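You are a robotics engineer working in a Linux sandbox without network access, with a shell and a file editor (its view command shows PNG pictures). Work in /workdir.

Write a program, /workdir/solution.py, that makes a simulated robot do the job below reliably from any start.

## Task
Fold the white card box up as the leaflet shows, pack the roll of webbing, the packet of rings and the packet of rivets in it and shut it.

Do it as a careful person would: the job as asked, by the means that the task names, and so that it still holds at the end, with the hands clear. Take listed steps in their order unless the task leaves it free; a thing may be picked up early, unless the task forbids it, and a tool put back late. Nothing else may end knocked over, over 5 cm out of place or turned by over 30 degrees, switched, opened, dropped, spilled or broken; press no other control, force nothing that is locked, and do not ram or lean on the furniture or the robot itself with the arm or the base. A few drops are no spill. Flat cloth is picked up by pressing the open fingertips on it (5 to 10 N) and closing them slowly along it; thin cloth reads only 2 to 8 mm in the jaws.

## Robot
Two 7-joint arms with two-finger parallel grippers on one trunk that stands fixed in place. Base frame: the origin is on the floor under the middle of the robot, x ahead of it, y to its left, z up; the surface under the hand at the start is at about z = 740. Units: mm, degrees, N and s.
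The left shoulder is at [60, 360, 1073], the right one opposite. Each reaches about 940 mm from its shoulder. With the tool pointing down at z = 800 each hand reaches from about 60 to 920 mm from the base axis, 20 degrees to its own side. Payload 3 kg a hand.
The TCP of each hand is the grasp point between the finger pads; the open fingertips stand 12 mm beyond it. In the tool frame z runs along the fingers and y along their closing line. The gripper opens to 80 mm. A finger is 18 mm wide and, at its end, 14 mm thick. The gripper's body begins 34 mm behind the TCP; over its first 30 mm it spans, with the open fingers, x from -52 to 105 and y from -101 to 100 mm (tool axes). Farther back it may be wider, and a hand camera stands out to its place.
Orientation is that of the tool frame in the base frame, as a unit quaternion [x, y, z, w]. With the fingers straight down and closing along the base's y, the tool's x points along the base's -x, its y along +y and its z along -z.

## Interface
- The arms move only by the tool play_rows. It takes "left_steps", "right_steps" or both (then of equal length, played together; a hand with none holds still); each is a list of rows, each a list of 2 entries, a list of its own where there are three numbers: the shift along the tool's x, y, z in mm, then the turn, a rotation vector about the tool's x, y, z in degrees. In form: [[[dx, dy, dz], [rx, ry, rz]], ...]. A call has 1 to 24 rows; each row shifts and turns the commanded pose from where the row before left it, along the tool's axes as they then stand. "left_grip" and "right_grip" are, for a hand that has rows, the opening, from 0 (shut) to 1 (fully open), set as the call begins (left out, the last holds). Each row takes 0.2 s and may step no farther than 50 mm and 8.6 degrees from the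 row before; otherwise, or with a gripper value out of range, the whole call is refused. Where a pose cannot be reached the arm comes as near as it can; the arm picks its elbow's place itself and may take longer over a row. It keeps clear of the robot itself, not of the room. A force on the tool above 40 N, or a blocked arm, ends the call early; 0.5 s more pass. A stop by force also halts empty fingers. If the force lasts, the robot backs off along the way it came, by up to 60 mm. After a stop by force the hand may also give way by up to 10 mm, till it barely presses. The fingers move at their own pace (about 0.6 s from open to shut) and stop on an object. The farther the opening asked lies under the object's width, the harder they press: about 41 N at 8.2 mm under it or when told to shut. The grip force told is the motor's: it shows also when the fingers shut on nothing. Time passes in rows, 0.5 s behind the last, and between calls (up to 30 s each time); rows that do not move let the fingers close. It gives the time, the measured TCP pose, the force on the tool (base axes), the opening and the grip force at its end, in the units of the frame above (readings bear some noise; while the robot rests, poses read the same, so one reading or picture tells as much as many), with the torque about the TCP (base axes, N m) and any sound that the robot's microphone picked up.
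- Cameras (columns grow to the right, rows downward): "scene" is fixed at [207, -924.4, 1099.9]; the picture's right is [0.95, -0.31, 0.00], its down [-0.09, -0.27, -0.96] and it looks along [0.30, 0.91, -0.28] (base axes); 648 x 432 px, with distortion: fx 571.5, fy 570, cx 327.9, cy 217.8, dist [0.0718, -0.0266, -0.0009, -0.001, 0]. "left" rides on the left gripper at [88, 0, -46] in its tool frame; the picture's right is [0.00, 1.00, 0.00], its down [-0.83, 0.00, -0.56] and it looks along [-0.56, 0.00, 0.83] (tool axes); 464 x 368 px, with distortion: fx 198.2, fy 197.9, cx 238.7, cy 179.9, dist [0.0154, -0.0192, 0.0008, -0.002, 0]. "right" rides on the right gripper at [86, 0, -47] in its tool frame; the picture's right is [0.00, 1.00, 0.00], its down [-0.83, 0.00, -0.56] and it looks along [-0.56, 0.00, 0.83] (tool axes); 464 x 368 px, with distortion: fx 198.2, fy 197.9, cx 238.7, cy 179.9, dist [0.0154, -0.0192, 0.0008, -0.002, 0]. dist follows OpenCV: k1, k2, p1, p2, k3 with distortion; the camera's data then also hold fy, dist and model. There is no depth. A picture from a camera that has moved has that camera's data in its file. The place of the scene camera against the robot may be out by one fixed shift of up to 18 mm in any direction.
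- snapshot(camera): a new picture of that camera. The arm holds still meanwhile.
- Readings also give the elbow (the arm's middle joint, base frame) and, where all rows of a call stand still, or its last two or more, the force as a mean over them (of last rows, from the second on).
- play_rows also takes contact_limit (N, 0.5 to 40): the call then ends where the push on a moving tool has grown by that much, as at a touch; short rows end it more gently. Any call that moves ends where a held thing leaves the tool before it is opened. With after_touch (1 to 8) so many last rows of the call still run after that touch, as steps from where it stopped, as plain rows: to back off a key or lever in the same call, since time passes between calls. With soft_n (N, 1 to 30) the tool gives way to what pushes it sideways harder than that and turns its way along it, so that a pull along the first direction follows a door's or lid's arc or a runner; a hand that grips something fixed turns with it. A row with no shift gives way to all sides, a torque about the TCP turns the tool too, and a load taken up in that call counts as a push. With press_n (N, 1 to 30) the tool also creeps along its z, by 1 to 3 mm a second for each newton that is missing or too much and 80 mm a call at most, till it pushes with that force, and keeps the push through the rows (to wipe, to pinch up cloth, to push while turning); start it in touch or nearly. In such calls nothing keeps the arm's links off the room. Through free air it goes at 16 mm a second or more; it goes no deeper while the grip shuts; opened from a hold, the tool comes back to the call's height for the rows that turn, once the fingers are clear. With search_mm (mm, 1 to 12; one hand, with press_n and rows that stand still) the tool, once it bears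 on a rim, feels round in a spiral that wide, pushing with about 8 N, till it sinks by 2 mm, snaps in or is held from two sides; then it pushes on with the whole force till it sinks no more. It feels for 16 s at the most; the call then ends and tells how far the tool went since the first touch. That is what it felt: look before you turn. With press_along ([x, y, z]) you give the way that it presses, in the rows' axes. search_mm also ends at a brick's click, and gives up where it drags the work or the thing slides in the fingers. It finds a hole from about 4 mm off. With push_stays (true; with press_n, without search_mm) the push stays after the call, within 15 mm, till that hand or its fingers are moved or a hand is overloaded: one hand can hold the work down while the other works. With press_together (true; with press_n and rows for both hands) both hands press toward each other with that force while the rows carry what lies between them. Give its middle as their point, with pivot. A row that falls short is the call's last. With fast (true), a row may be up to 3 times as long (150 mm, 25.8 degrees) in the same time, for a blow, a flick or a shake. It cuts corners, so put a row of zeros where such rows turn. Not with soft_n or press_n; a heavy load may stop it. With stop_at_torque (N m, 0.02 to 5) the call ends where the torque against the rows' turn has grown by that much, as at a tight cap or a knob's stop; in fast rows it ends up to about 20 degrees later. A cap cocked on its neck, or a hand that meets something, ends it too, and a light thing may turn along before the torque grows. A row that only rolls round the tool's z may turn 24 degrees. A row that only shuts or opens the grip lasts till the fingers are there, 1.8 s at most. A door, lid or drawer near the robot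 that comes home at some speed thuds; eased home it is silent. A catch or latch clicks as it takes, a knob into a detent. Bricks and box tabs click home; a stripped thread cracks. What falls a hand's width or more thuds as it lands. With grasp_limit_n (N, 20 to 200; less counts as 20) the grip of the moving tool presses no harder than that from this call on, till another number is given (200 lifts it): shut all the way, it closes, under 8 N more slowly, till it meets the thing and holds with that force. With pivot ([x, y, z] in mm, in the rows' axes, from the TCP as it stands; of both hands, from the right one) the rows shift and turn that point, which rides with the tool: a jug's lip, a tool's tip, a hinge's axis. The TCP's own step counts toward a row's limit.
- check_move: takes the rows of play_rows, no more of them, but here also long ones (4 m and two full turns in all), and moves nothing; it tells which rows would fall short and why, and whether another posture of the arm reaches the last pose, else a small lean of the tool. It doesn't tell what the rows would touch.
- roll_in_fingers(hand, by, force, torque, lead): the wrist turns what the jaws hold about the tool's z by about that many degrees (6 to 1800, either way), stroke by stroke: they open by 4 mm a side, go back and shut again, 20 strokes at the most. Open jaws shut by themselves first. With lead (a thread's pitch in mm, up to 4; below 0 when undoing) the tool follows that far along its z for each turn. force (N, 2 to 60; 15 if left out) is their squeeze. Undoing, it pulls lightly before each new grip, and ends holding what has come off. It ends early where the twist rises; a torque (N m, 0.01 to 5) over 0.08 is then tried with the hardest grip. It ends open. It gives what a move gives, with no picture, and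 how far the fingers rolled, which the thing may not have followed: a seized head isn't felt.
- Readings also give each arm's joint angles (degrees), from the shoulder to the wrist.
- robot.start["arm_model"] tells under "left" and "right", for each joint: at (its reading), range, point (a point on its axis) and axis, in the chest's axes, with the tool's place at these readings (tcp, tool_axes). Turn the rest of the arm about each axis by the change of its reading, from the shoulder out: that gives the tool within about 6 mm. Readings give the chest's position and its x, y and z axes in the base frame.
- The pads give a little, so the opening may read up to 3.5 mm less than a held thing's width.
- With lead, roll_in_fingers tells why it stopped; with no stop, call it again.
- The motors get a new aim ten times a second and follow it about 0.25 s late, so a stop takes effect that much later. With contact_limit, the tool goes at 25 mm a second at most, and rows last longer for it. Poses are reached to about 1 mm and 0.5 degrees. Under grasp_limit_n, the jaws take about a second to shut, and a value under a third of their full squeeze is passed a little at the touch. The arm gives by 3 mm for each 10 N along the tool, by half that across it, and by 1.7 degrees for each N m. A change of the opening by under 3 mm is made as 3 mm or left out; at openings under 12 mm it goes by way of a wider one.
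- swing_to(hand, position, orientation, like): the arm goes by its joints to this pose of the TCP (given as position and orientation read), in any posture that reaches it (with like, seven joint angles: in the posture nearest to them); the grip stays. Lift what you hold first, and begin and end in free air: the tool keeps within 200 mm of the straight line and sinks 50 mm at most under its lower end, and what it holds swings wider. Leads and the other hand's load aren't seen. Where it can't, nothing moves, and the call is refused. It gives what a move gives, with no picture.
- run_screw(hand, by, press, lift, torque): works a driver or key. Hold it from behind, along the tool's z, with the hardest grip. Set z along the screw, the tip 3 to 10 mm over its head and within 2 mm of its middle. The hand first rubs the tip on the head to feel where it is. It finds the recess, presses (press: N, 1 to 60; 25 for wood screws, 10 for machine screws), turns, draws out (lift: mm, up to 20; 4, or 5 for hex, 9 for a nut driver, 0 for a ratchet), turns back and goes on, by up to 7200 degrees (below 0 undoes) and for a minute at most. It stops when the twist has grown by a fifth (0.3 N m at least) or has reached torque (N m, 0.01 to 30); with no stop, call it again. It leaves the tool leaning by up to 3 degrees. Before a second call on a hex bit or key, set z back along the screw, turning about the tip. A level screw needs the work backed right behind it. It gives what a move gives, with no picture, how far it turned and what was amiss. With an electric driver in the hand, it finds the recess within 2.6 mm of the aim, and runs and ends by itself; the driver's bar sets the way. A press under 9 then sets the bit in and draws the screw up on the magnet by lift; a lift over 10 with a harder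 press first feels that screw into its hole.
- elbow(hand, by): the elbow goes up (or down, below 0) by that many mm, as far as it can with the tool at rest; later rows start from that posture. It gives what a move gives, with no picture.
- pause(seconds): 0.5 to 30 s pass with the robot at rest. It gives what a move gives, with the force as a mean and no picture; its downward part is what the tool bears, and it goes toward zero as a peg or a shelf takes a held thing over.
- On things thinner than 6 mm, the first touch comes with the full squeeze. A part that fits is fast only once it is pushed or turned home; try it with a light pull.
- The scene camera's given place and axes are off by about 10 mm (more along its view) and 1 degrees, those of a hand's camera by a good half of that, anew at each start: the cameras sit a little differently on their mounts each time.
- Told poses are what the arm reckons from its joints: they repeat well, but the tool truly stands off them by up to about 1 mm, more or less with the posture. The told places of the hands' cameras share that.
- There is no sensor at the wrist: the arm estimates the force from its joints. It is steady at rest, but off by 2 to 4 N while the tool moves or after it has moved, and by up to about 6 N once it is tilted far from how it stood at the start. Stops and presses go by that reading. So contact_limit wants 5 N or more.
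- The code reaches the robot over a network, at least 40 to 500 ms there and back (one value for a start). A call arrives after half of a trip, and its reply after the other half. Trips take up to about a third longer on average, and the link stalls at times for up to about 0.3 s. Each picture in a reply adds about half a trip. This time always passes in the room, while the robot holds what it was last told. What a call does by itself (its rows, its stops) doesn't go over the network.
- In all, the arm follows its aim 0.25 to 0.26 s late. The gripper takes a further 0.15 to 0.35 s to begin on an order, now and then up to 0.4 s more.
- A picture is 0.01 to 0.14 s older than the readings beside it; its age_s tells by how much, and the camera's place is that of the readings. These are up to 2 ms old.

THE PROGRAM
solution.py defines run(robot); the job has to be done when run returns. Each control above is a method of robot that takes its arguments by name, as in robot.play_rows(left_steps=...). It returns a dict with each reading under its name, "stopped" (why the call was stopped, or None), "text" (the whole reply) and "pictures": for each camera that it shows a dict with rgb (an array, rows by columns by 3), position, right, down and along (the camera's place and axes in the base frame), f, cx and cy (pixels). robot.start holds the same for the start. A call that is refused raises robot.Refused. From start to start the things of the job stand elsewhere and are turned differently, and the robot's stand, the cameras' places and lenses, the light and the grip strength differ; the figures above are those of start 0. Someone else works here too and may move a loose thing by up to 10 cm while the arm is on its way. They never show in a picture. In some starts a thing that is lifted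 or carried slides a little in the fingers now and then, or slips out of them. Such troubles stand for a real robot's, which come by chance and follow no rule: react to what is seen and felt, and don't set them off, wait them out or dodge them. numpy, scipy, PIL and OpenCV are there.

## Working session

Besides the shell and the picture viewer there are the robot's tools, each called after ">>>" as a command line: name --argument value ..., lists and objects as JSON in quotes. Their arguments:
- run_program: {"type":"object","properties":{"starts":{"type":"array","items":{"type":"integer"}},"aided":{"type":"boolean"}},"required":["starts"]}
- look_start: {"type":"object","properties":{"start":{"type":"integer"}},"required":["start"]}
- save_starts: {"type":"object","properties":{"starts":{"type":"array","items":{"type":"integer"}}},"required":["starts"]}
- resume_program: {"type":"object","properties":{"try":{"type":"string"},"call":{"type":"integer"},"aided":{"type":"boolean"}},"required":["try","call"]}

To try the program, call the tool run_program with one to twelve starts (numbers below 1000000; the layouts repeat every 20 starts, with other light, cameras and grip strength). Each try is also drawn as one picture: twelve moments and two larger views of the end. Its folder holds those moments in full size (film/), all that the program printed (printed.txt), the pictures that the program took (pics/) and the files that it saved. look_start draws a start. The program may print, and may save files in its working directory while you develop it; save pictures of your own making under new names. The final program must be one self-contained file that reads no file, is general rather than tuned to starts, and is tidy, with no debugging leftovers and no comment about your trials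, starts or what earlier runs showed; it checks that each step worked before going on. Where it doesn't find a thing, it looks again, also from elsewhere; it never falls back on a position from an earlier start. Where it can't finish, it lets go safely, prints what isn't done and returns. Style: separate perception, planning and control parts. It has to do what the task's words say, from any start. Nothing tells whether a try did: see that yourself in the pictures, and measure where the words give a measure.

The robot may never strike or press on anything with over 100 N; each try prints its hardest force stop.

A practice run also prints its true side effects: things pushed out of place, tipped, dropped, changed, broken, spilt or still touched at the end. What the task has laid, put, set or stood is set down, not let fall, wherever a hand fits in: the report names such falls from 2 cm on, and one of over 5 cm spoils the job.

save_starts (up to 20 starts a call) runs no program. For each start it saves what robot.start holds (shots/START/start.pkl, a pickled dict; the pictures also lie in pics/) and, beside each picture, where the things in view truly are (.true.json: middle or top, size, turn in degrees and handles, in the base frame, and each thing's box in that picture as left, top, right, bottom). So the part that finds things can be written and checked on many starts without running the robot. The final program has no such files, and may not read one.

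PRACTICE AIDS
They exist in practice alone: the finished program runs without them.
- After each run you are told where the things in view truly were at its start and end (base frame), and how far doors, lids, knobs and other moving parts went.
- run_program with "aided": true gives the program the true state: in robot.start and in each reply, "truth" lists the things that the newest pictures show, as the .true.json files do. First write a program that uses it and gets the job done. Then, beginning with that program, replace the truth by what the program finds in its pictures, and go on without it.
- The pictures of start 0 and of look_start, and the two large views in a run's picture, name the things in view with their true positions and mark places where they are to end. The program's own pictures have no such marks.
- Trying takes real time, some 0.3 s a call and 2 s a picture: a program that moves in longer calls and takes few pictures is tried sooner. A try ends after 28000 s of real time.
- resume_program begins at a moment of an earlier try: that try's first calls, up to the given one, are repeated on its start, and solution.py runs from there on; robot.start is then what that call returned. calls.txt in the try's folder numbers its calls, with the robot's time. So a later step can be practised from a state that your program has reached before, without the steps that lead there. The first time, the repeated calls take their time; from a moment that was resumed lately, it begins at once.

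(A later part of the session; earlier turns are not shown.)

```bash
cd /workdir && cat src/f_job.py src/g_run.py
```

```text
# ======================================================================================
# The job
# ======================================================================================

def succeeds(what, action):
    try:
        action()
    except Trouble as trouble:
        print(f"{what}: {trouble}")
        return False
    return True


class Job:
    def __init__(self, robot):
        self.rig = Rig(robot)
        self.box = None
        self.site = None
        self.workplace = None
        self.doubted = None
        self.is_shut = False
        self.places = {}
        self.packed = set()

    def persist(self, what, done, act, recover, tries=4):
        """Act, draw back and look, till the looks tell that it is done."""
        for _ in range(tries):
            if done():
                return
            if not succeeds(what, act) or not done():
                if not any(succeeds(what, recover) for _ in range(3)):
                    break
        if not done():
            raise GiveUp(f"no success in {what}")

    # ---- looking

    def survey_views(self, x):
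        rig = self.rig
        goals = {hand: Frame().pose([x, 300 * outward(hand), 380], 180, (12, 0)) for hand in HANDS}
        rig.play({hand: [at_height(rig.aim[hand], max(rig.aim[hand][2], 300)), goals[hand]] for hand in HANDS},
                 {hand: WIDE_OPEN for hand in HANDS})
        return [rig.look(hand) for hand in HANDS]

    def survey(self):
        """Find the blank, learn how the cameras sit from views all round it, and map the table."""
        rig = self.rig
        for hand in HANDS:
            rig.fix_aim(hand)
            rig.mounts[hand][:] = 0
        views = []
        for x in SURVEY_XS:
            views += self.survey_views(x)
            box = find_box(views) if len(views) > 2 else None
            if box:
                break
        else:
            raise Trouble("the flat box is not to be seen")
        if abs(box.frame.yaw) > 90:
            rig.mirror_frame()
            for view in views:
                view.mirror()
            box = Box(Frame(box.frame.x, -box.frame.y, wrap(180 - box.frame.yaw)))

        middle = np.clip(box.frame.to_work([0, 70]), [400, -120], [600, 120])
        for hand in HANDS:
            rig.move(other(hand), [Frame().pose([450, -460 * outward(hand), 330], 180)])
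            for turn in (90, 0) if hand == LEFT else (270, 360):
                ahead = np.array([cos(turn), sin(turn)]) * (0 if turn % 180 == 0 else 50)
                rig.move(hand, [view_pose(middle + ahead, turn, 290)])
                views.append(rig.look(hand))
            rig.move(hand, [Frame().pose([450, 460 * outward(hand), 330], 180)])
        box, agreed = fit_box(views, box, mounts=list(rig.mounts.values()), reaches=(12, 7, 3, 2))
        if agreed < 0.6:
            raise Trouble("the pictures of the flat box disagree")
        self.box = box
        self.note_goods(views)
        self.site = Site(views, box, list(self.places.values()))
        self.workplace = choose_workplace(self.site)

    def find_work(self):
        self.persist("finding the flat box", lambda: self.site is not None, self.survey, lambda: None, tries=3)

    def note_goods(self, views):
        for goods in GOODS:
            seen = [s for s in (find_goods(view, goods) for view in views) if s]
            if seen:
                self.places[goods] = min(seen, key=lambda s: s.misfit)

    def search(self, goods):
        """Look into the box and over the table for a thing whose place is not known."""
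        if goods not in self.places:
            self.note_goods([self.view_from_above(0, CLOSE_VIEW_HEIGHT)])
        for x in SURVEY_XS:
            if goods not in self.places:
                self.stand_back()
                self.note_goods(self.survey_views(x))
        if goods not in self.places:
            raise Trouble(f"the {goods.name} is not to be seen")

    def rest(self, hand):
        self.rig.lift_off(hand)
        self.rig.travel(hand, rest_pose(hand, self.workplace))
        self.rig.straighten(hand)

    def stand_back(self):
        for hand in sorted(HANDS, key=lambda hand: -self.rig.aim[hand][0]):
            self.rest(hand)

    def withdraw(self):
        """Leave with the hands clear of the work."""
        if self.workplace is not None:
            any(succeeds("drawing the hands back", self.stand_back) for _ in range(3))

    def view_from_above(self, y, height=VIEW_HEIGHT):
        rig, frame = self.rig, self.box.frame
        place = frame.to_work([-10, y])
        hand = LEFT if place[1] > 0 else RIGHT
        self.stand_back()
        rig.travel(hand, view_pose(np.minimum(place, [620, 1e3]), 180 + frame.yaw, height), height=height)
        return rig.look(hand)

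    def inspect(self, y=0.0, unknowns=()):
        """See where the box lies and how the given creases stand; if need be from elsewhere."""
        for shift, height in ((0, VIEW_HEIGHT), (110, VIEW_HEIGHT + 70), (-110, VIEW_HEIGHT + 70)):
            view = self.view_from_above(y + shift, height)
            box = track_box(view, self.box, unknowns)
            if box:
                self.box = box
                return self.note_goods([view])
        raise Trouble("the box is not to be seen")

    def confirm_box(self, hand):
        """Make sure that nobody has moved the box.  A doubt that the next look from above does not bear out is dropped."""
        frame, doubted, self.doubted = self.box.frame, self.doubted, None
        if doubted is None or frame.distance(doubted) > 4:
            seen, agreed = fit_box([self.rig.look(hand)], self.box, reaches=(6, 3))
            note('approach', round(agreed, 2), seen.frame.origin - frame.origin, round(seen.frame.yaw - frame.yaw, 1))
            if agreed < 0.35 or frame.distance(seen.frame) > 5:
                self.doubted = frame
                raise Trouble("the box seems to have moved")

    def approach(self, hand, pose, gap):
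        self.rest(other(hand))
        self.rig.travel(hand, at_height(pose, TRAVEL_HEIGHT), gap)
        self.confirm_box(hand)

    def hold(self, hand, prop):
        self.approach(hand, prop.over(self.box.frame, 0), prop.gap)
        self.rig.bear_down(hand, prop, self.box.frame)

    # ---- the goods

    def obstacles(self, goods):
        """What stands up from the table beside this thing."""
        raised = [corners for corners in self.box.slabs().values() if corners[..., 2].max() > 10]
        return raised + [sighting.corners() for neighbour, sighting in self.places.items() if neighbour is not goods]

    def pick(self, goods):
        """Look closely, take the thing across its width and make sure of it.  Gives the hand and the sighting."""
        rig = self.rig
        self.search(goods)
        sighting = self.places.pop(goods)
        self.packed.discard(goods)
        hand = hand_for(sighting.frame)
        self.rest(other(hand))
        for _ in range(3):
            turn, opening = plan_grasp(self.site, hand, sighting, self.obstacles(goods))
            rig.travel(hand, Frame().pose(np.r_[sighting.frame.origin[:2], TRAVEL_HEIGHT], turn), WIDE_OPEN)
            before, sighting = sighting, find_goods(rig.look(hand), goods)
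            if sighting is None:
                raise Trouble(f"the {goods.name} is no longer there")
            if sighting.frame.distance(before.frame) < 15:
                break
        if not sighting.goods.round:
            turn += wrap(sighting.frame.yaw - turn, 180)
        floor = CARD if within_walls(self.box, sighting.frame.origin) else 0.0

        def pose(z):
            return Frame().pose(np.r_[sighting.frame.origin[:2], floor + z], turn)

        rig.move(hand, [pose(TRAVEL_HEIGHT - 30)], opening)
        rig.move(hand, [pose(max(WALL_TOP if floor else 0, sighting.goods.height) + 12)])
        if rig.touch(hand, [pose(grasp_height(sighting.goods))], 12):
            raise Trouble(f"the fingers came down on something beside the {goods.name}")
        rig.grip(hand, 0, rows=6)
        note('picked', goods.name, rig.gap(hand), sighting.goods.width, sighting.frame, round(sighting.misfit, 1))
        if abs(rig.gap(hand) + 1 - sighting.goods.width) > 5:
            rig.grip(hand, opening)
            raise Trouble(f"the fingers missed the {goods.name}")
        return hand, sighting

    def let_go(self, hand, goods):
        """Open the fingers.  The roll's soft rim may cling to one, so the hand rises a little and looks."""
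        rig, pose, width = self.rig, self.rig.aim[hand], self.rig.gap(hand)
        if not goods.round:
            return rig.grip(hand, width + 11)
        for turn in (15, -15, 30, -30):
            rig.grip(hand, WIDE_OPEN)
            before = rig.look(hand)
            rig.move(hand, [shifted(pose, [0, 0, 16])], mm=8)
            if not rides_along(goods, before, rig.look(hand)):
                return
            rig.move(hand, [pose, pose + [0, 0, 0, turn, 0, 0]], mm=4)
            rig.grip(hand, width + 2)
        raise GiveUp(f"the {goods.name} clings to a finger")

    def set_down(self, hand, goods, goal):
        """Lower the thing till it bears, wherever it now sits in the fingers, and let go."""
        self.rig.move(hand, [shifted(goal, [0, 0, 13])], mm=15)
        self.rig.touch(hand, [shifted(goal, [0, 0, -1.5])], 7)
        self.let_go(hand, goods)

    def transfer(self, goods, choose_goal, before_lowering=None):
        """Carry a thing to a pose.  If that goes wrong while it is still held, it is put back."""
        rig = self.rig
        hand, sighting = self.pick(goods)
        start, goal = rig.aim[hand], choose_goal(hand, sighting)
        if within_walls(self.box, start) and within_walls(self.box, goal) and abs(goal[3] - start[3]) < 25:
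            way = [shifted(pose, [0, 0, 26]) for pose in (start, goal)]
        else:
            way = plan_carry(self.site, start, goal, self.obstacles(goods), sighting.goods.radius)
        try:
            rig.move(hand, way, mm=20)
            if abs(rig.gap(hand) + 1 - sighting.goods.width) > 5:
                raise Trouble(f"the {goods.name} has slipped out")
            if before_lowering:
                before_lowering(hand)
            self.set_down(hand, goods, goal)
        except Trouble:
            if rig.holds_something(hand):
                rig.travel(hand, shifted(start, [0, 0, 20]))
                self.set_down(hand, goods, start)
            raise
        rig.lift_off(hand)
        self.note_goods([rig.look(hand)])

    def park(self, goods, ground):
        def spot(hand, sighting):
            place = choose_parking(self.site, sighting, ground, self.obstacles(goods))
            return Frame().pose(place + [0, 0, grasp_height(sighting.goods)], self.rig.aim[hand][3])

        self.transfer(goods, spot)

    def clear_ground(self, frames, more=()):
        ground = needed_ground(frames, self.workplace) + list(more)

        def aside(goods):
            sighting = self.places.get(goods)
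            return goods in self.packed or (sighting is not None and not in_the_way(self.site, sighting, ground))

        def look_again(goods):
            self.stand_back()
            self.search(goods)

        for goods in GOODS:
            self.persist(f"moving the {goods.name} aside", lambda: aside(goods),
                         lambda: self.park(goods, ground), lambda: look_again(goods))

    def is_packed(self, goods):
        """It has to lie well in the box, and to have been set down there rather than lost from the fingers."""
        return goods in self.packed and goods in self.places and well_packed(self.box, self.places[goods])

    def pack(self, goods):
        def berth(hand, sighting):
            return self.box.frame.pose(goods.berth.origin + [0, 0, CARD + grasp_height(sighting.goods)], 180)

        def put_in():
            self.transfer(goods, berth, self.confirm_box)
            self.packed.add(goods)

        self.persist(f"packing the {goods.name}", lambda: self.is_packed(goods), put_in, self.inspect, tries=8)

    def check_packing(self):
        """A last look into the box before the lid hides what is in it."""
        self.places.clear()
        for goods in GOODS:
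            self.search(goods)
            self.pack(goods)

    # ---- the blank

    def push(self, goal):
        rig, push = self.rig, Push(self.box.frame, goal)
        self.clear_ground(push.places(), [push.fingers()])
        self.approach(push.hand, push.pose(-10, 0), WIDE_OPEN)
        rig.travel(push.hand, push.pose(-10, 6))
        z = rig.skim(push.hand, lambda height: push.pose(-10, height), 0.0, 1.4)
        self.box = Box(push.places()[-1])
        rig.move(push.hand, [push.pose(np.linalg.norm(push.shift), z)], mm=6)
        rig.move(push.hand, [push.pose(np.linalg.norm(push.shift) - 5, z + 8)])

    def draw_in_blank(self):
        goal = choose_first_place(self.site, self.box.frame)
        note('first place', goal)
        self.persist("pushing the flat box within reach", lambda: self.box.frame.distance(goal) < 18,
                     lambda: self.push(goal), lambda: self.inspect(60), tries=6)
        self.clear_ground([self.box.frame])

    def slide(self, place):
        """Take the box by its near side wall and slide it to a place."""
        rig = self.rig
        frames = plan_slide(self.site, self.box.frame, place)
        self.clear_ground(frames)
        hand = hand_for(Frame(y=frames[0].y + frames[-1].y))
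        grips = [wall_grip(hand, frame) for frame in frames]
        self.approach(hand, grips[0], 44)
        rig.travel(hand, grips[0])
        try:
            rig.grip(hand, 0, rows=6, grasp_limit_n=20)
            if rig.gap(hand) < 1:
                raise Trouble("the fingers missed the side wall")
            self.box = replace(self.box, frame=place)
            rig.move(hand, [shifted(grip, [0, 0, 1.5]) for grip in grips] + grips[-1:], mm=8, degrees=2)
        finally:
            rig.grip(hand, 44, grasp_limit_n=200)

    def settle(self, place):
        def placed():
            frame = self.box.frame
            return frame.distance(place) < 15 and abs(frame.yaw - place.yaw) < 4

        self.persist("sliding the box into place", placed, lambda: self.slide(place), self.inspect)
        self.clear_ground([self.box.frame])

    # ---- folding

    def take_stand(self, crease, pose, gap):
        """One hand holds the card, the other comes to a pose."""
        self.hold(other(crease.hand), crease.holder)
        self.rig.travel(crease.hand, pose, gap)

    def bite(self, crease, angle):
        """Feel for the flat panel's top and edge, and lift it by that edge.  Gives its hinge as felt."""
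        rig, hand, depth = self.rig, crease.hand, crease.depth
        above = 8 + depth * sin(max(angle, 0))
        hinge = self.box.frame.carry(crease.hinge)

        def pose(reach, z):
            return bite_pose(crease, hinge, reach, z)

        self.take_stand(crease, pose(depth - 18, above), 0)
        rig.work(hand, [pose(depth - 18, 0.3)], mm=2)
        hinge = replace(hinge, z=rig.lowest_tip(hand) - CARD + 0.2)
        if abs(hinge.z) > 2.2:
            raise Trouble(f"the {crease.name} does not lie where it was seen")
        rig.move(hand, [pose(depth - 18, above), pose(depth + 4, above), pose(depth + 4, 2.4)], mm=10)
        z = rig.skim(hand, lambda height: pose(depth + 3, height), hinge.z, 0.9)
        rig.work(hand, [pose(depth - BITE, (z + 0.8) / 2)], mm=1.5)
        resisted = (rig.lag(hand) @ hinge.axes)[0]
        note(f'bite {crease.name} dz {hinge.z:.2f} z {z:.1f} then {rig.lowest_tip(hand) - hinge.z:.1f} resisted {resisted:.1f}')
        if not 1.5 < resisted < BITE + 3:
            raise Trouble(f"the fingers did not meet the edge of the {crease.name}")
        hinge = hinge.carry(Frame(resisted - BITE + BITE_GIVE))
        arc, away = plan_bite(crease, hinge)
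        rig.move(hand, arc)
        left = rig.lag(hand) @ hinge.axes @ [cos(crease.bite_to), 0, sin(crease.bite_to)]
        note(f'   left {left:.1f}')
        rig.work(hand, away, mm=10)
        if left < 1.5:
            raise Trouble(f"the {crease.name} slipped off the finger")
        return hinge

    def stroke(self, crease, peak):
        rig, hand, angle = self.rig, crease.hand, self.box.angle(crease.name)
        hinge = self.bite(crease, angle) if angle < BITE_BELOW else self.box.frame.carry(crease.hinge)
        way_in, over, way_out = plan_stroke(crease, hinge, angle, peak)
        if angle >= BITE_BELOW:
            self.take_stand(crease, way_in[0], 0)
        rig.move(hand, way_in)
        rig.work(hand, over)
        peek('peak')
        rig.wait(crease.dwell)
        rig.work(hand, way_out)

    def fold(self, crease):
        name, (least, most) = crease.name, crease.rest
        peaks = []

        def act():
            angle = self.box.angle(name)
            peak = min(peaks[-1] + least + 2 - angle, 172) if peaks and angle > least - 15 else crease.peak
            self.stroke(crease, peak)
            peaks.append(peak)

        ears = family([name])[1:]
        guesses = [{name: a, **{ear: min(0, 150 - 2 * a) for ear in ears}} for a in range(0, 104, 3)]
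        self.persist(f"folding the {name}", lambda: self.box.angle(name) >= least, act,
                     lambda: self.inspect(np.clip(crease.hinge.y, 0, 230), [guesses]))

    def fold_first_side(self):
        self.fold(first_crease(self.box.frame))

    def fold_far_wing(self):
        self.settle(far_wing_place(self.workplace))
        self.fold(FAR_WING)

    def sweep_ears(self, end):
        rig, hand = self.rig, EAR_HAND[end]
        self.hold(other(hand), EAR_HOLDER[end])
        for sign in (FAR, NEAR):
            if self.box.angle(ear_name(sign, end)) < EAR_REST[0]:
                way_in, sweep = plan_ear(self.box.frame, sign, end, EAR_PEAK)
                rig.travel(hand, way_in[0], WIDE_OPEN)
                rig.move(hand, way_in[1:])
                rig.work(hand, sweep, mm=25)

    def fold_ears(self, end):
        names = [ear_name(sign, end) for sign in (FAR, NEAR)]
        unknowns = [[{crease.name: a} for a in range(66, 94, 3)] for crease in (FAR_SIDE, NEAR_SIDE)]
        unknowns += [[{name: a} for a in range(-32, 112, 4)] for name in names]
        self.persist("turning the ears in", lambda: min(map(self.box.angle, names)) >= EAR_REST[0],
                     lambda: self.sweep_ears(end), lambda: self.inspect(0, unknowns))

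    def latch(self, roll):
        """The palm presses the rim down and the fingers pinch the tabs over their slots, till they click."""
        rig, depth = self.rig, 9.0
        rig.work(RIGHT, [rig.aim[RIGHT]] * 3, 15)
        rig.work(RIGHT, [roll.astride(0)], mm=4)
        rig.work(RIGHT, [roll.astride(depth)], mm=2)
        for turn, force in enumerate((28, 29, 31, 32, 33, 33)):
            while rig.load(RIGHT) < force and depth < 17 and rig.clicks < 2:
                depth += np.clip((force - rig.load(RIGHT)) / 2.8, 0.6, 2)
                rig.work(RIGHT, [roll.astride(depth)], mm=0.7)
            if turn == 0:
                rig.work(RIGHT, [roll.astride(depth)] * 7, 8)
            else:
                rig.wait(3 * turn)
            fine(f'latch {depth:.1f}')
            if rig.clicks >= 2:
                break
        rig.work(RIGHT, [roll.astride(depth - 8)], mm=3)

    def roll_front(self):
        rig, frame = self.rig, self.box.frame
        raised = sum(map(self.box.angle, FRONT_CREASES))
        roll = FrontRoll(self.bite(INNER_WALL, raised) if raised < BITE_BELOW else frame.carry(INNER_WALL.hinge))
        way = roll.raising() + roll.rolling() if raised < 135 else roll.catching()
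        if raised >= BITE_BELOW:
            self.take_stand(INNER_WALL, at_height(way[0], TRAVEL_HEIGHT + 10), roll.GAP)
        rig.clicks = 0
        rig.move(RIGHT, way[:1], roll.GAP)
        rig.move(RIGHT, way[1:2])
        try:
            rig.work(RIGHT, way[2:], mm=4)
            fine('rolled')
            if rig.lag(RIGHT)[2] < 0.8:
                raise Trouble("the inner wall is not under the finger")
            for pose, gap in roll.pinching():
                rig.work(RIGHT, [(rig.aim[RIGHT] + pose) / 2, pose, pose], gap)
            self.latch(roll)
        finally:
            rig.work(RIGHT, [rig.aim[RIGHT]] * 5, WIDE_OPEN)

    def fold_front(self):
        guesses = [dict(zip(FRONT_CREASES, angles)) for angles in FRONT_STATES]
        self.persist("locking the front wall", lambda: self.box.angle("front wall") > 80 and self.box.angle("rim") > 60,
                     self.roll_front, lambda: self.inspect(-20, [guesses]))
        self.box = self.box.bent({**guesses[-1], FAR_SIDE.name: 89, NEAR_SIDE.name: 89})

    def lid_angle(self):
        return sum(map(self.box.angle, LID_CREASES))

    def lift_lid(self):
        """Bend the back wall's crease by the flap, so that the lid stays up far enough to get behind it."""
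        rig, way = self.rig, LidWay(self.box)
        start = max(0.0, way.slope)
        self.approach(LEFT, way.flap_grip(start), 44)
        rig.bear_down(RIGHT, RIM_HOLDER, self.box.frame)
        rig.travel(LEFT, way.flap_grip(start, 60))
        rig.move(LEFT, [way.flap_grip(start)], mm=10)
        try:
            rig.grip(LEFT, 0, rows=6, grasp_limit_n=20)
            if not 0.8 < rig.gap(LEFT) < 6:
                raise Trouble("the fingers missed the flap")
            rig.move(LEFT, [way.flap_grip(angle) for angle in np.linspace(start, way.LIFT, 20)])
            peek('top')
            rig.wait(10)
            rig.move(LEFT, [way.flap_grip(angle) for angle in np.linspace(way.LIFT, 22, 11)])
        finally:
            rig.grip(LEFT, 30, grasp_limit_n=200)
        rig.move(LEFT, [way.flap_grip(22, 70)], mm=12)

    def lay_lid_over(self, way):
        """One hand holds the box by its rim while the other brings the lid over; then it steers the flap in."""
        rig = self.rig
        rig.bear_down(RIGHT, RIM_HOLDER, self.box.frame)
        raising = way.raising()
        rig.travel(LEFT, raising[0], 0, LID_HEADROOM)
        rig.work(LEFT, raising[1:], mm=7)
        peek('raised')
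        rig.work(RIGHT, [rig.let_up(RIGHT), way.tucking(-108)], mm=8)
        rig.work(LEFT, way.lowering(52, 72))
        peek('72')
        rig.work(RIGHT, [way.tucking(-71.5)], mm=4)
        peek('pushed')
        rig.work(LEFT, way.lowering(72, 78.5))
        peek('tucked')
        rig.move(RIGHT, [way.tucking(-125)], mm=10)

    def close_lid(self):
        rig, way = self.rig, LidWay(self.box)
        self.stand_back()
        try:
            if self.lid_angle() < 165:
                self.lay_lid_over(way)
            else:
                rig.travel(LEFT, way.pushing(90, 78.5, 89), 0)
            for pose in way.lowering(78.5, 93):
                rig.work(LEFT, [pose])
                if rig.lag(LEFT)[2] > 5:
                    raise Trouble("something keeps the lid from going down")
            peek('down')
            rig.wait(20)
            rig.move(LEFT, [shifted(rig.aim[LEFT], [0, 0, 30])], mm=4)
        finally:
            rig.headroom = LID_HEADROOM

    def inspect_lid(self):
        self.inspect(60, [[dict(zip(LID_CREASES, angles)) for angles in LID_STATES]])

    def check_shut(self):
        """A lid that looks shut from high up is looked at again from close by."""
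        shut = fit_shut(self.view_from_above(0), self.box)
        self.is_shut = bool(shut and fit_shut(self.view_from_above(0, CLOSE_VIEW_HEIGHT), shut))
        peek('lid seen')
        if not self.is_shut:
            self.inspect_lid()

    def shut(self):
        self.persist("lifting the lid", lambda: LidWay(self.box).slope > 8, self.lift_lid, self.inspect_lid)
        self.persist("shutting the lid", lambda: self.is_shut, self.close_lid, self.check_shut)


def steps(job):
    """The job in order.  Before each fold the box is brought back to the workplace if it has left it."""
    def in_place(action, *arguments):
        return lambda: (job.settle(job.workplace), action(*arguments))

    return [
        ("finding the box", job.find_work),
        ("drawing the box within reach", job.draw_in_blank),
        ("folding the near side", job.fold_first_side),
        ("folding the far side", in_place(job.fold, FAR_SIDE)),
        ("turning the front ears in", in_place(job.fold_ears, FRONT)),
        ("turning the back ears in", in_place(job.fold_ears, BACK)),
        ("locking the front wall", in_place(job.fold_front)),
        ("folding the far wing", job.fold_far_wing),
        ("folding the near wing", in_place(job.fold, NEAR_WING)),
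        ("folding the flap", in_place(job.fold, FLAP)),
        *((f"packing the {goods.name}", in_place(job.pack, goods)) for goods in GOODS),
        ("checking the packing", job.check_packing),
        ("shutting the lid", in_place(job.shut)),
    ]


def run(robot):
    job = Job(robot)
    plan = steps(job)
    for number, (_, action) in enumerate(plan):
        try:
            action()
        except (GiveUp, Trouble) as failure:
            print(f"Gave up: {failure}.  Not done: {', '.join(name for name, _ in plan[number:])}.")
            break
    else:
        print("The box is folded, packed and shut.")
    job.withdraw()
```

```bash
cd /workdir && cat src/d_plan.py
```

```text
# ======================================================================================
# Planning: where to work
# ======================================================================================

TRAVEL_HEIGHT, LID_HEADROOM = 110.0, 260.0
VIEW_HEIGHT, CLOSE_VIEW_HEIGHT = 250.0, 140.0
SURVEY_XS = (430, 630, 330, 530)
WORK_Y, WORK_YAW = -105.0, -10.0
LEAST_REACH, MOST_REACH = 285.0, 790.0


def rectangle(x, y):
    return np.array([(x[0], y[0]), (x[1], y[0]), (x[1], y[1]), (x[0], y[1])], float)


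# In the box's frame: where card or fingers come down to the table, and where the hands' bodies pass.
FINGER_ZONE = (rectangle((-180, 180), (-170, 300)), rectangle((-95, 95), (-205, 350)), rectangle((-22, 22), (-300, 385)))
HAND_ZONE = (rectangle((-250, 252), (-70, 25)), rectangle((-240, 240), (170, 250)), rectangle((-205, 205), (-200, 330)),
             rectangle((-110, 110), (-350, 450)))
NEAR_SIDE_ZONE = rectangle((-260, 150), (-140, 140))
# The hands' poses that come nearest to a shoulder and farthest from one.
NEAR_WING_SPOT, NEAR_EAR_SPOT, FAR_WING_SPOT, FAR_EAR_SPOT = (-150, 245), (-121, -66), (152, 220), (100, 80)
BLANK_OUTLINE = np.vstack([panel.outline for panel in PANELS.values()])


def rim_points(polygon, spacing=12.0):
    return np.vstack([np.linspace(a, b, int(np.linalg.norm(b - a) / spacing) + 2)
                      for a, b in zip(polygon, np.roll(polygon, -1, axis=0))])


class Site:
    """The free room on the table, from the first pictures: whatever is not wood, blank or goods is in the way."""

    def __init__(self, views, box, sightings):
        self.map = TableMap(views)
        wood = ndimage.binary_opening(self.map.wood, np.ones((3, 3)))
        labels, _ = ndimage.label(ndimage.binary_dilation(wood, iterations=3))
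        wood &= labels == np.bincount(labels[wood]).argmax()
        seen = self.map.points[wood][:, :2]
        table = self.map.footprint([np.vstack([seen, seen + [600, 0]])])
        movable = self.grown([c for c in box.slabs().values()], 12) | self.grown([s.corners() for s in sightings], 28)
        clutter = ndimage.binary_erosion(table, iterations=3, border_value=1) & ~self.map.wood & ~movable
        clutter = ndimage.binary_opening(clutter, np.ones((3, 3)))
        self._room = self.signed_distance(clutter)
        self._support = -self.signed_distance(table)

    def signed_distance(self, mask):
        if not mask.any():
            return np.full(mask.shape, 1e3)
        return self.map.CELL * (ndimage.distance_transform_edt(~mask) - ndimage.distance_transform_edt(mask))

    def grown(self, bodies, margin):
        return self.signed_distance(self.map.footprint(bodies)) < margin

    def _value(self, image, points):
        cells = self.map.cells(points)
        return ndimage.map_coordinates(image, [cells[..., 1], cells[..., 0]], order=1, mode="nearest")

    def room(self, points):
        """Distance to the nearest thing that must stay where it is."""
        return self._value(self._room, points)

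    def support(self, points):
        """Distance in from the table's edge."""
        return self._value(self._support, points)

    def distance_to(self, bodies, points):
        return self._value(self.signed_distance(self.map.footprint(bodies)), points)


def reach(hand, frame, spot):
    return np.linalg.norm(frame.to_work(spot) - SHOULDER[hand])


def choose_workplace(site):
    """Where both arms reach the whole blank, its base lies on the table and the hands have room."""
    hands = np.vstack([rim_points(zone) for zone in HAND_ZONE])
    body = rectangle((-SIDE_HINGE, SIDE_HINGE), (FRONT_HINGE, FLAP_HINGE))

    def cost(frame):
        room = site.room(frame.to_work(hands)).min()
        support = site.support(frame.to_work(body)).min()
        strain = (max(0, LEAST_REACH - reach(LEFT, frame, NEAR_WING_SPOT)) + max(0, LEAST_REACH - reach(RIGHT, frame, NEAR_EAR_SPOT))
                  + 0.4 * max(0, reach(RIGHT, frame, FAR_WING_SPOT) - MOST_REACH)
                  + 5 * max(0, reach(LEFT, frame, FAR_EAR_SPOT) + 20 - MOST_REACH))
        return (max(0, 12 - room) ** 2 + 0.5 * max(0, 30 - room) + 0.2 * max(0, 20 - support) ** 2 + 0.3 * max(0, 70 - support)
                + strain + 0.1 * abs(frame.x - 480) + 0.5 * abs(frame.y - WORK_Y) + 3 * abs(frame.yaw - WORK_YAW))

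    return min((Frame(x, WORK_Y + dy, WORK_YAW + turn) for x in range(340, 720, 5) for dy in (-15, 0, 15)
                for turn in (-5, 0, 5)), key=cost)


def far_wing_place(workplace):
    """The workplace, shifted toward the right shoulder if the far wing lies beyond that arm's reach."""
    x, y = workplace.to_work(FAR_WING_SPOT) - SHOULDER[RIGHT]
    return replace(workplace, y=workplace.y - max(0, y - np.sqrt(max(0, MOST_REACH ** 2 - x ** 2))))


def first_crease(frame):
    """The near side, with the hands' parts chosen so that the arms do not cross."""
    return NEAR_SIDE.swapped() if frame.yaw > 0 else NEAR_SIDE


def choose_first_place(site, start):
    """The nearest place at which both hands can fold the blank's near side without turning it."""
    crease = first_crease(start)

    def cost(frame):
        room = min(site.room(frame.to_work(rim_points(NEAR_SIDE_ZONE))).min(), site.room(frame.to_work(BLANK_OUTLINE)).min() + 10)
        support = site.support(frame.to_work([(-135, -15), (-135, 15)])).min()
        cramp = LEAST_REACH + 15 - reach(crease.hand, frame, (-165, 50 * outward(crease.hand)))
        shortfall = max(0, 15 - room) + max(0, -support) + max(0, cramp) + max(0, abs(frame.y) - 115) + max(0, frame.x - 700)
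        return 5 * shortfall + abs(start.to_local(frame.origin)).sum()

    return min((start.carry(Frame(dx, dy)) for dx in range(-100, 101, 10) for dy in range(-250, 251, 10)), key=cost)


def plan_slide(site, start, goal):
    """The blank's places on the way to the goal, bowed toward the robot where it would brush something."""
    def way(bow):
        return [Frame(start.x + t * (goal.x - start.x) - bow * sin(180 * t), start.y + t * (goal.y - start.y),
                      start.yaw + t * (goal.yaw - start.yaw)) for t in np.linspace(0, 1, 9)]

    def room(frames):
        return min(site.room(frame.to_work(BLANK_OUTLINE)).min() for frame in frames[1:])

    return max((way(bow) for bow in (0, 15, 30, 45)), key=lambda frames: min(room(frames), 15))


def needed_ground(frames, workplace):
    """What must be free of loose things for moving the blank along these places and for folding it."""
    return ([frame.to_work(BLANK_OUTLINE) for frame in frames] + [frames[-1].to_work(rectangle((-180, 0), (-70, 70)))]
            + [workplace.to_work(zone) for zone in FINGER_ZONE])


def in_the_way(site, sighting, ground):
    return site.distance_to(ground, rim_points(sighting.corners()[:, :2])).min() < 8


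def hand_for(place):
    return LEFT if place.y > 0 else RIGHT


def choose_parking(site, sighting, ground, neighbours):
    """The nearest spot that is out of the way and leaves room for the hand."""
    spots = site.map.points[::2, ::2].reshape(-1, 3)
    radius = sighting.goods.radius
    shortfall = (np.maximum(0, radius + 25 - site.distance_to(ground, spots))
                 + np.maximum(0, radius + 45 - site.distance_to(neighbours, spots))
                 + np.maximum(0, 125 - site.room(spots)) * 0.5 + np.maximum(0, radius + 25 - site.room(spots))
                 + np.maximum(0, radius + 15 - site.support(spots))
                 + np.maximum(0, np.linalg.norm(spots[:, :2] - SHOULDER[hand_for(sighting.frame)], axis=1) - 680)
                 + np.maximum(0, 290 - spots[:, 0]))
    return spots[np.argmin(20 * shortfall + np.linalg.norm(spots - sighting.frame.origin, axis=1))]


def within_walls(box, place):
    return bool((abs(box.frame.to_local(place[:2])) < [SIDE_HINGE, BACK_HINGE]).all())


def well_packed(box, sighting):
    """Whether the thing lies in the box, under the lid's height and clear of where the flap and the wings go."""
    x, y, z = box.frame.to_local(sighting.corners()).T
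    return abs(x).max() < 82 and y.min() > -69 and y.max() < 86 and z.max() < 47


# ======================================================================================
# Planning: poses and paths of the hands
# ======================================================================================

def outward(hand):
    return 1 if hand == LEFT else -1


def view_pose(place, turn, height, lean=18.0):
    """The pose whose camera stands over a place and looks nearly straight down."""
    direction = heading(turn)
    return Frame().pose(np.r_[np.asarray(place)[:2] - 72 * direction, height], turn, -lean * direction)


def rest_pose(hand, frame):
    return Frame().pose([np.clip(frame.x - 20, 420, 520), 360 * outward(hand), 200], 180)


def pressing(hand, pose, depth):
    """The aim that presses down from a pose with some 2.4 N for each millimetre of depth.

    The arm gives aslant, along the line to its shoulder; aiming the same way keeps the tips from skidding.
    """
    return shifted(pose, depth * np.r_[0.28 * unit(SHOULDER[hand] - pose[:2]), -1])


@dataclass(frozen=True)
class Prop:
    """Fingertips that hold the card down, in the box's frame; `edge` is the line across the tips that bears."""
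    place: tuple
    turn: float
    lean: tuple = (0, 0)
    gap: float = 70.0
    edge: float = 0.0
    level: float = CARD
    depth: float = 7.5
    brace: tuple = (0, 0)
    elbow_drop: float = 0.0

    def over(self, frame, height):
        return frame.pose([*self.place, self.level + height], self.turn, self.lean, TIP + [self.edge, 0, 0])

    def aim(self, hand, frame):
        return pressing(hand, shifted(self.over(frame, 0.2), frame.axes @ [*self.brace, 0]), self.depth)


@dataclass(frozen=True)
class Push:
    """The open fingers' sides push the flat blank by an edge, along the one of its axes on which the goal lies farther."""
    start: Frame
    goal: Frame

    @property
    def shift(self):
        x, y, _ = self.start.to_local(self.goal.origin)
        return np.array([x, 0.0] if abs(x) > abs(y) else [0.0, y])

    @property
    def contact(self):
        """The middle between the fingers as they meet the edge, in the box's frame."""
        direction = unit(self.shift)
        edge = BLANK_OUTLINE[np.argmin(BLANK_OUTLINE @ direction)] @ direction
        return (edge - FINGER_WIDTH / 2) * direction + [0, 30 * abs(direction[0])]

    @property
    def hand(self):
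        return hand_for(self.start.carry(Frame(*(self.contact + self.shift / 2))))

    def places(self):
        return [self.start.carry(Frame(*(t * self.shift))) for t in np.linspace(0, 1, 5)]

    def pose(self, along, z):
        turn = 180 if self.shift[0] else 180 - 90 * outward(self.hand)
        return self.start.pose([*(self.contact + along * unit(self.shift)), z], turn)

    def fingers(self):
        """The ground on which they come down."""
        pose = self.pose(-10, 0)
        return Frame(*pose[:2], pose[3]).to_work(rectangle((-12, 12), (-60, 60)))


def wall_grip(hand, frame):
    """The fingers astride the near side wall."""
    return frame.pose([-SIDE_HINGE - 1, 0, 28], 180 - 90 * outward(hand))


def grasp_height(goods):
    """How far over its underside the fingertips take a thing; the palm has to stay over its top."""
    return max(9.0, goods.height - 34)


def finger_spots(frame, goods, opening):
    """Outlines of the two fingers beside a thing that is held across its width."""
    return [frame.to_work(rectangle((-10, 10), (s * opening / 2, s * (opening / 2 + 20)))) for s in (-1, 1)]


def plan_grasp(site, hand, sighting, obstacles):
    """The wrist's turn for taking a thing across its width with the fingers clear of its neighbours."""
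    opening = min(WIDE_OPEN, sighting.goods.width + 24)
    yaws = range(0, 360, 15) if sighting.goods.round else (sighting.frame.yaw, sighting.frame.yaw + 180)

    def cost(turn):
        frame = replace(sighting.frame, yaw=turn)
        fingers = np.vstack(finger_spots(frame, sighting.goods, opening))
        body = frame.to_work([(0, -101), (0, 101), (105, 0)])
        return (10 * max(0, 8 - min(site.distance_to(obstacles, fingers).min(), site.room(fingers).min()))
                + max(0, 10 - site.room(body).min()) + 0.1 * abs(turn - 180 + 30 * outward(hand)))

    return min((turn_for(hand, yaw) for yaw in yaws), key=cost), opening


def plan_carry(site, start, goal, obstacles, radius):
    """The way from over one pose to over another: low above the bare table, high above things, and on the robot's side."""
    corner = (start + goal) / 2
    corner[0] = min(start[0], goal[0])
    way = densify([[start, corner, goal]], 15, 8)[0]
    near = np.minimum(site.distance_to(obstacles, way), site.room(way)) < radius + 12
    lifts = ndimage.maximum_filter1d(np.where(near, WALL_TOP + 12, 15), 3)
    return [shifted(pose, [0, 0, lift]) for pose, lift in zip([start, *way], [lifts[0], *lifts])]


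# ======================================================================================
# Planning: the folds
# ======================================================================================
# Card springs back to some 0.6 of the angle that it was bent to, so each crease is bent far over.

@dataclass(frozen=True)
class Crease:
    """How a flat panel is raised.  `hinge` lies in the box's frame, with x out over the panel."""
    name: str
    hand: str
    hinge: Frame
    depth: float
    holder: Prop
    bite_turn: float = -90.0
    bite_to: float = 57.0
    stroke_at: float = 0.0
    stroke_lean: float = 0.0
    peak: float = 0.0
    dwell: float = 0.0
    rest: tuple = (0.0, 0.0)

    def swapped(self):
        """The mirror image of this fold, in which the hands change parts."""
        (x, y), hinge = self.holder.place, self.hinge
        return replace(self, hand=other(self.hand), hinge=Frame(hinge.x, -hinge.y, 360 - hinge.yaw),
                       holder=replace(self.holder, place=(x, -y), turn=360 - self.holder.turn),
                       bite_turn=-self.bite_turn, stroke_at=-self.stroke_at, stroke_lean=-self.stroke_lean)


def lateral_crease(sign, name, hinge, depth, holder_y, stroke_at, peak, dwell, rest):
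    """A panel on the far or near side; the hands lean apart so that the forearms pass each other."""
    far = sign == FAR
    holder = Prop((-42 * sign, holder_y), 180 if far else 360, (-16 * sign, 0), brace=(1.3 * sign, 0), edge=9,
                  elbow_drop=0 if far else 20)
    return Crease(part(sign, name), RIGHT if far else LEFT, Frame(sign * hinge[0], hinge[1], 360 if far else 180), depth,
                  holder, stroke_at=stroke_at, stroke_lean=-12, peak=peak, dwell=dwell, rest=rest)


FAR_SIDE, NEAR_SIDE = (lateral_crease(sign, "side", (SIDE_HINGE, -12 * sign), 51.1, 30 * sign, -38, 166, 20, (81, 100))
                       for sign in (FAR, NEAR))
FAR_WING, NEAR_WING = (lateral_crease(sign, "wing", (WING_HINGE, 230 - 10 * sign), 42.6, 218 + 23 * sign, -14, 167, 0, (86, 100))
                       for sign in (FAR, NEAR))
FLAP = Crease("flap", LEFT, Frame(0, FLAP_HINGE, 90), TUCK_DEPTH, Prop((0, 165), 270), bite_turn=90, peak=148, rest=(72, 85))
INNER_WALL = Crease("inner wall", RIGHT, Frame(0, -141, 270), 53.6, Prop((0, 121), 90, (0, 10), edge=9), bite_to=68)
BITE, BITE_GIVE, BITE_BELOW = 7.0, 1.2, 15.0


def bite_pose(crease, hinge, reach, z):
    """The shut fingers' back toward the hinge, with its lowest edge at this reach and height."""
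    return hinge.pose([reach, 0, z], crease.bite_turn, (-3, 0), [0, -FINGER_THICKNESS * sin(crease.bite_turn), TIP[2]])


def plan_bite(crease, hinge):
    """Friction on its edge lifts the flat panel while the finger aims along an arc inside that edge."""
    radius, top = crease.depth - BITE, crease.bite_to
    arc = [bite_pose(crease, hinge, *(radius * heading(a) + 0.5 * heading(a - 90) + [-BITE_GIVE, CARD / 2]))
           for a in np.arange(3, top + 1, 3)]
    clear = crease.depth * sin(top) + 8
    return arc, [bite_pose(crease, hinge, reach, clear) for reach in (crease.depth * cos(top) + 3, crease.depth + 8)]


def plan_stroke(crease, hinge, angle, peak):
    """The fingers' side gets behind the raised panel and lays it over.  Gives the way in, over and out."""
    def pose(reach, z, lean=0.0):
        aside = crease.stroke_lean * np.clip((z - 3) / 25, 0, 1)
        return hinge.pose([reach, crease.stroke_at, z], 0, (lean, aside), [-FINGER_WIDTH / 2, 0, TIP[2]])

    depth, first = crease.depth + 0.5, np.clip(angle - 15, 25, 70)

    def height(a):
        return max(3, CARD / 2 + depth * sin(a) - np.interp(a, [25, 50, 90], [19, 16, 11]))

    way_in = [pose(depth * cos(first) + 13, z) for z in (depth + 12, height(first))]
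    over = [pose(depth * cos(first) + 3, height(first))]
    over += [pose((depth - 2) * cos(a) + CARD / 2 * sin(a), height(a)) for a in np.arange(first, 90, 5)]
    over += [pose(*((depth - 11) * heading(a) + CARD / 2 * heading(a - 90) + [0, CARD / 2]), min(8, (a - 90) / 4))
             for a in [*np.arange(90, peak, 5), peak, peak, peak]]
    return way_in, over, over[-3::-3][1:5] + [pose(depth / 2, depth + 10)]


FRONT, BACK = -1, 1
EAR_HAND = {FRONT: RIGHT, BACK: LEFT}
EAR_HOLDER = {FRONT: Prop((0, 190), 90, (0, 12), edge=9), BACK: Prop((0, -165), 270, (0, -12), edge=9)}
EAR_PEAK, EAR_REST = 160.0, (82.0, 105.0)


def ear_name(sign, end):
    return part(sign, "front ear" if end == FRONT else "back ear")


def plan_ear(frame, sign, end, peak):
    """One finger of the open hand sweeps the ear in and goes back with it as it springs.  Gives the way in and the sweep."""
    hinge = np.array([sign * (SIDE_HINGE + 1), end * EAR_HINGE])

    def pose(angle, z=6.5, lean=0):
        def along(a):
            return np.array([-sign * sin(a), end * cos(a)])

        wrist = np.clip(angle, 0, 90)
        standoff = CARD / 2 + FINGER_WIDTH / 2 * cos(angle - wrist) + FINGER_THICKNESS / 2 * abs(sin(angle - wrist))
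        finger = hinge + 40 * along(angle) + standoff * along(angle - 90)
        place = finger - (WIDE_OPEN + FINGER_THICKNESS) / 2 * along(wrist)
        return frame.pose([*place, z], 180 - 90 * end + sign * end * (wrist - 90), (lean, 0))

    from_shoulder = 12 if (sign, end) == (NEAR, FRONT) else 0
    way_in = [shifted(pose(-30, TRAVEL_HEIGHT, 1.5 * from_shoulder), frame.axes @ [0, 40 * end, 0]),
              pose(-30, 80, from_shoulder), pose(-30)]
    sweep = [*np.arange(-20, 0, 10), *np.arange(0, 91, 7.5), *np.arange(100, peak, 8), peak, peak, peak,
             *np.arange(peak - 10, 78, -8)]
    return way_in, [pose(a) for a in sweep] + [pose(78, 80)]


FRONT_CREASES = ("front wall", "rim", "inner wall")
FRONT_STATES = ((0, 0, 0), (0, 3, 10), (0, 5, 23), (0, 50, 5), (8, 8, 35), (22, 9, 38), (38, 10, 45), (48, 12, 62), (52, 25, 72),
                (52, 40, 74), (90, 80, 100))


class FrontRoll:
    """Rolling the inner wall over the ears with one finger, the other finger staying outside the front wall."""
    GAP = 56.0
    # The opening, how far inside the wall the inner pad stands, and its height.
    PINCH = ((46, 19, 46), (36, 19.5, 43), (27, 20, 40), (21, 19.6, 37), (16, 14.6, 33), (11, 9.6, 31), (5, 7.1, 29))

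    def __init__(self, inner_hinge):
        self.frame = inner_hinge.carry(Frame(INNER_WALL.hinge.y - FRONT_HINGE))

    def pose(self, place, gap, thickness=0.0):
        return self.frame.pose([place[0], 0, place[1]], -90, point=[0, gap / 2 + thickness, TIP[2]])

    @staticmethod
    def on_inner_wall(front, total, along):
        """A point on its outer face when the front wall and the inner wall stand at these angles to the table."""
        rim = front + np.interp(total - front, [0, 45, 65, 115, 140], [0, 10, 16, 18, 28])
        return (WALL_DEPTH * heading(front) + RIM_DEPTH * heading(rim) + along * heading(total)
                + CARD / 2 * heading(total - 90) + [0, CARD / 2])

    def raising(self):
        edge = WALL_DEPTH + RIM_DEPTH + INNER_DEPTH
        places = [(edge + 10, 70), (edge + 10, 3), (edge - 3, 3)]
        places += [self.on_inner_wall(*stage) + [4.3, -14]
                   for stage in ((0, 30, 46.5), (0, 42, 46.5), (4, 56, 46.5), (14, 74, 50), (28, 92, 50))]
        return [self.pose(place, self.GAP, FINGER_THICKNESS) for place in places]

    def rolling(self):
        by_back = [self.pose(self.on_inner_wall(front, total, 37), self.GAP, FINGER_THICKNESS)
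                   for front, total in ((42, 108), (53, 128), (63, 148), (70, 166), (75, 180))]
        return by_back + [self.pose(self.on_inner_wall(front, total, 24), self.GAP) for front, total in ((79, 195), (83, 210))]

    def catching(self):
        """For a wall that has sprung back half way: down on the inner wall, and in with both walls."""
        return [self.pose(place, self.GAP) for place in ((8, 100), (8, 68), (6, 52), (-10, 47), (-22, 45))]

    def pinching(self):
        return [(self.pose((-inside, z), max(gap, 8.5)), gap) for gap, inside, z in self.PINCH]

    def astride(self, depth):
        """The fingers on both sides of the double wall, and the palm aimed `depth` under its rim."""
        return pressing(RIGHT, self.frame.pose([-4.5, 0, 12], -90), depth)


LID_CREASES = ("back wall", "lid")
LID_STATES = ((0, 0), (6, 0), (12, 0), (18, 1), (24, 3), (30, 8), (40, 18), (47, 30), (50, 42), (56, 52), (68, 62), (80, 72), (87, 82))
RIM_HOLDER = Prop((0, -88), 270, (0, -35), gap=76, edge=5, level=50.5, depth=5.5)


class LidWay:
    """One hand lifts the lid by its flap, gets behind it and lays it over; the other tucks the flap in."""
    LIFT = 57.0
    # Back wall, lid, how far from the lid's crease the finger bears, and the finger's lean.
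    RAISING = ((50, 32, 140, 30), (55, 38, 100, 30), (72, 38, 90, 20), (88, 38, 89, 12), (91, 45, 89, 12), (91, 52, 89, 12))

    def __init__(self, box):
        self.frame = box.frame
        self.angles = [box.angle(name) for name in LID_CREASES]
        self.slope = bearing(self.on_lid(*self.angles, LID_DEPTH) - [BACK_HINGE, CARD / 2])

    @staticmethod
    def on_lid(back, lid, along, out=0.0):
        total = back + lid
        return WALL_DEPTH * heading(back) + along * heading(total) + out * heading(total - 90) + [BACK_HINGE, CARD / 2]

    def flap_grip(self, angle, reach=17.0):
        direction = 88 + 0.85 * angle
        return self.frame.pose([0, *(self.on_lid(angle, 0, LID_DEPTH) + reach * heading(direction))], 180, (0, 90 - direction))

    def finger(self, place, lean):
        return self.frame.pose([0, *place], 90, (0, lean), TIP - [FINGER_WIDTH / 2, 0, 0])

    def pushing(self, back, lid, along, lean=12):
        heel = FINGER_WIDTH * max(0, sin(back + lid + lean - 180))
        return self.finger(self.on_lid(back, lid, along, CARD / 2 + heel), lean)

    def raising(self):
        """From behind the lid as it stands, till it leans over the box."""
        def under_edge(back, lid, along=LID_DEPTH):
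            return self.finger(self.on_lid(back, lid, along) - 20 * heading(60), 30)

        now = min(self.slope, 45)
        way = [under_edge(now - 2, 0, 190), under_edge(now - 2, 0, 172), under_edge(now + 1, 0, 160)]
        way += [under_edge(back, lid) for back, lid in ((22, 4), (32, 12), (40, 22)) if back + lid > now + 8]
        return way + [self.pushing(*stage) for stage in self.RAISING]

    def lowering(self, start, end):
        return [self.pushing(90, lid, 89) for lid in np.linspace(start, end, 6)[1:]]

    def tucking(self, y):
        """The leading edges of the open fingertips, a little over the rim."""
        return self.frame.pose([0, y, 70], 270, (0, -30), TIP - [FINGER_WIDTH / 2, 0, 0])
```

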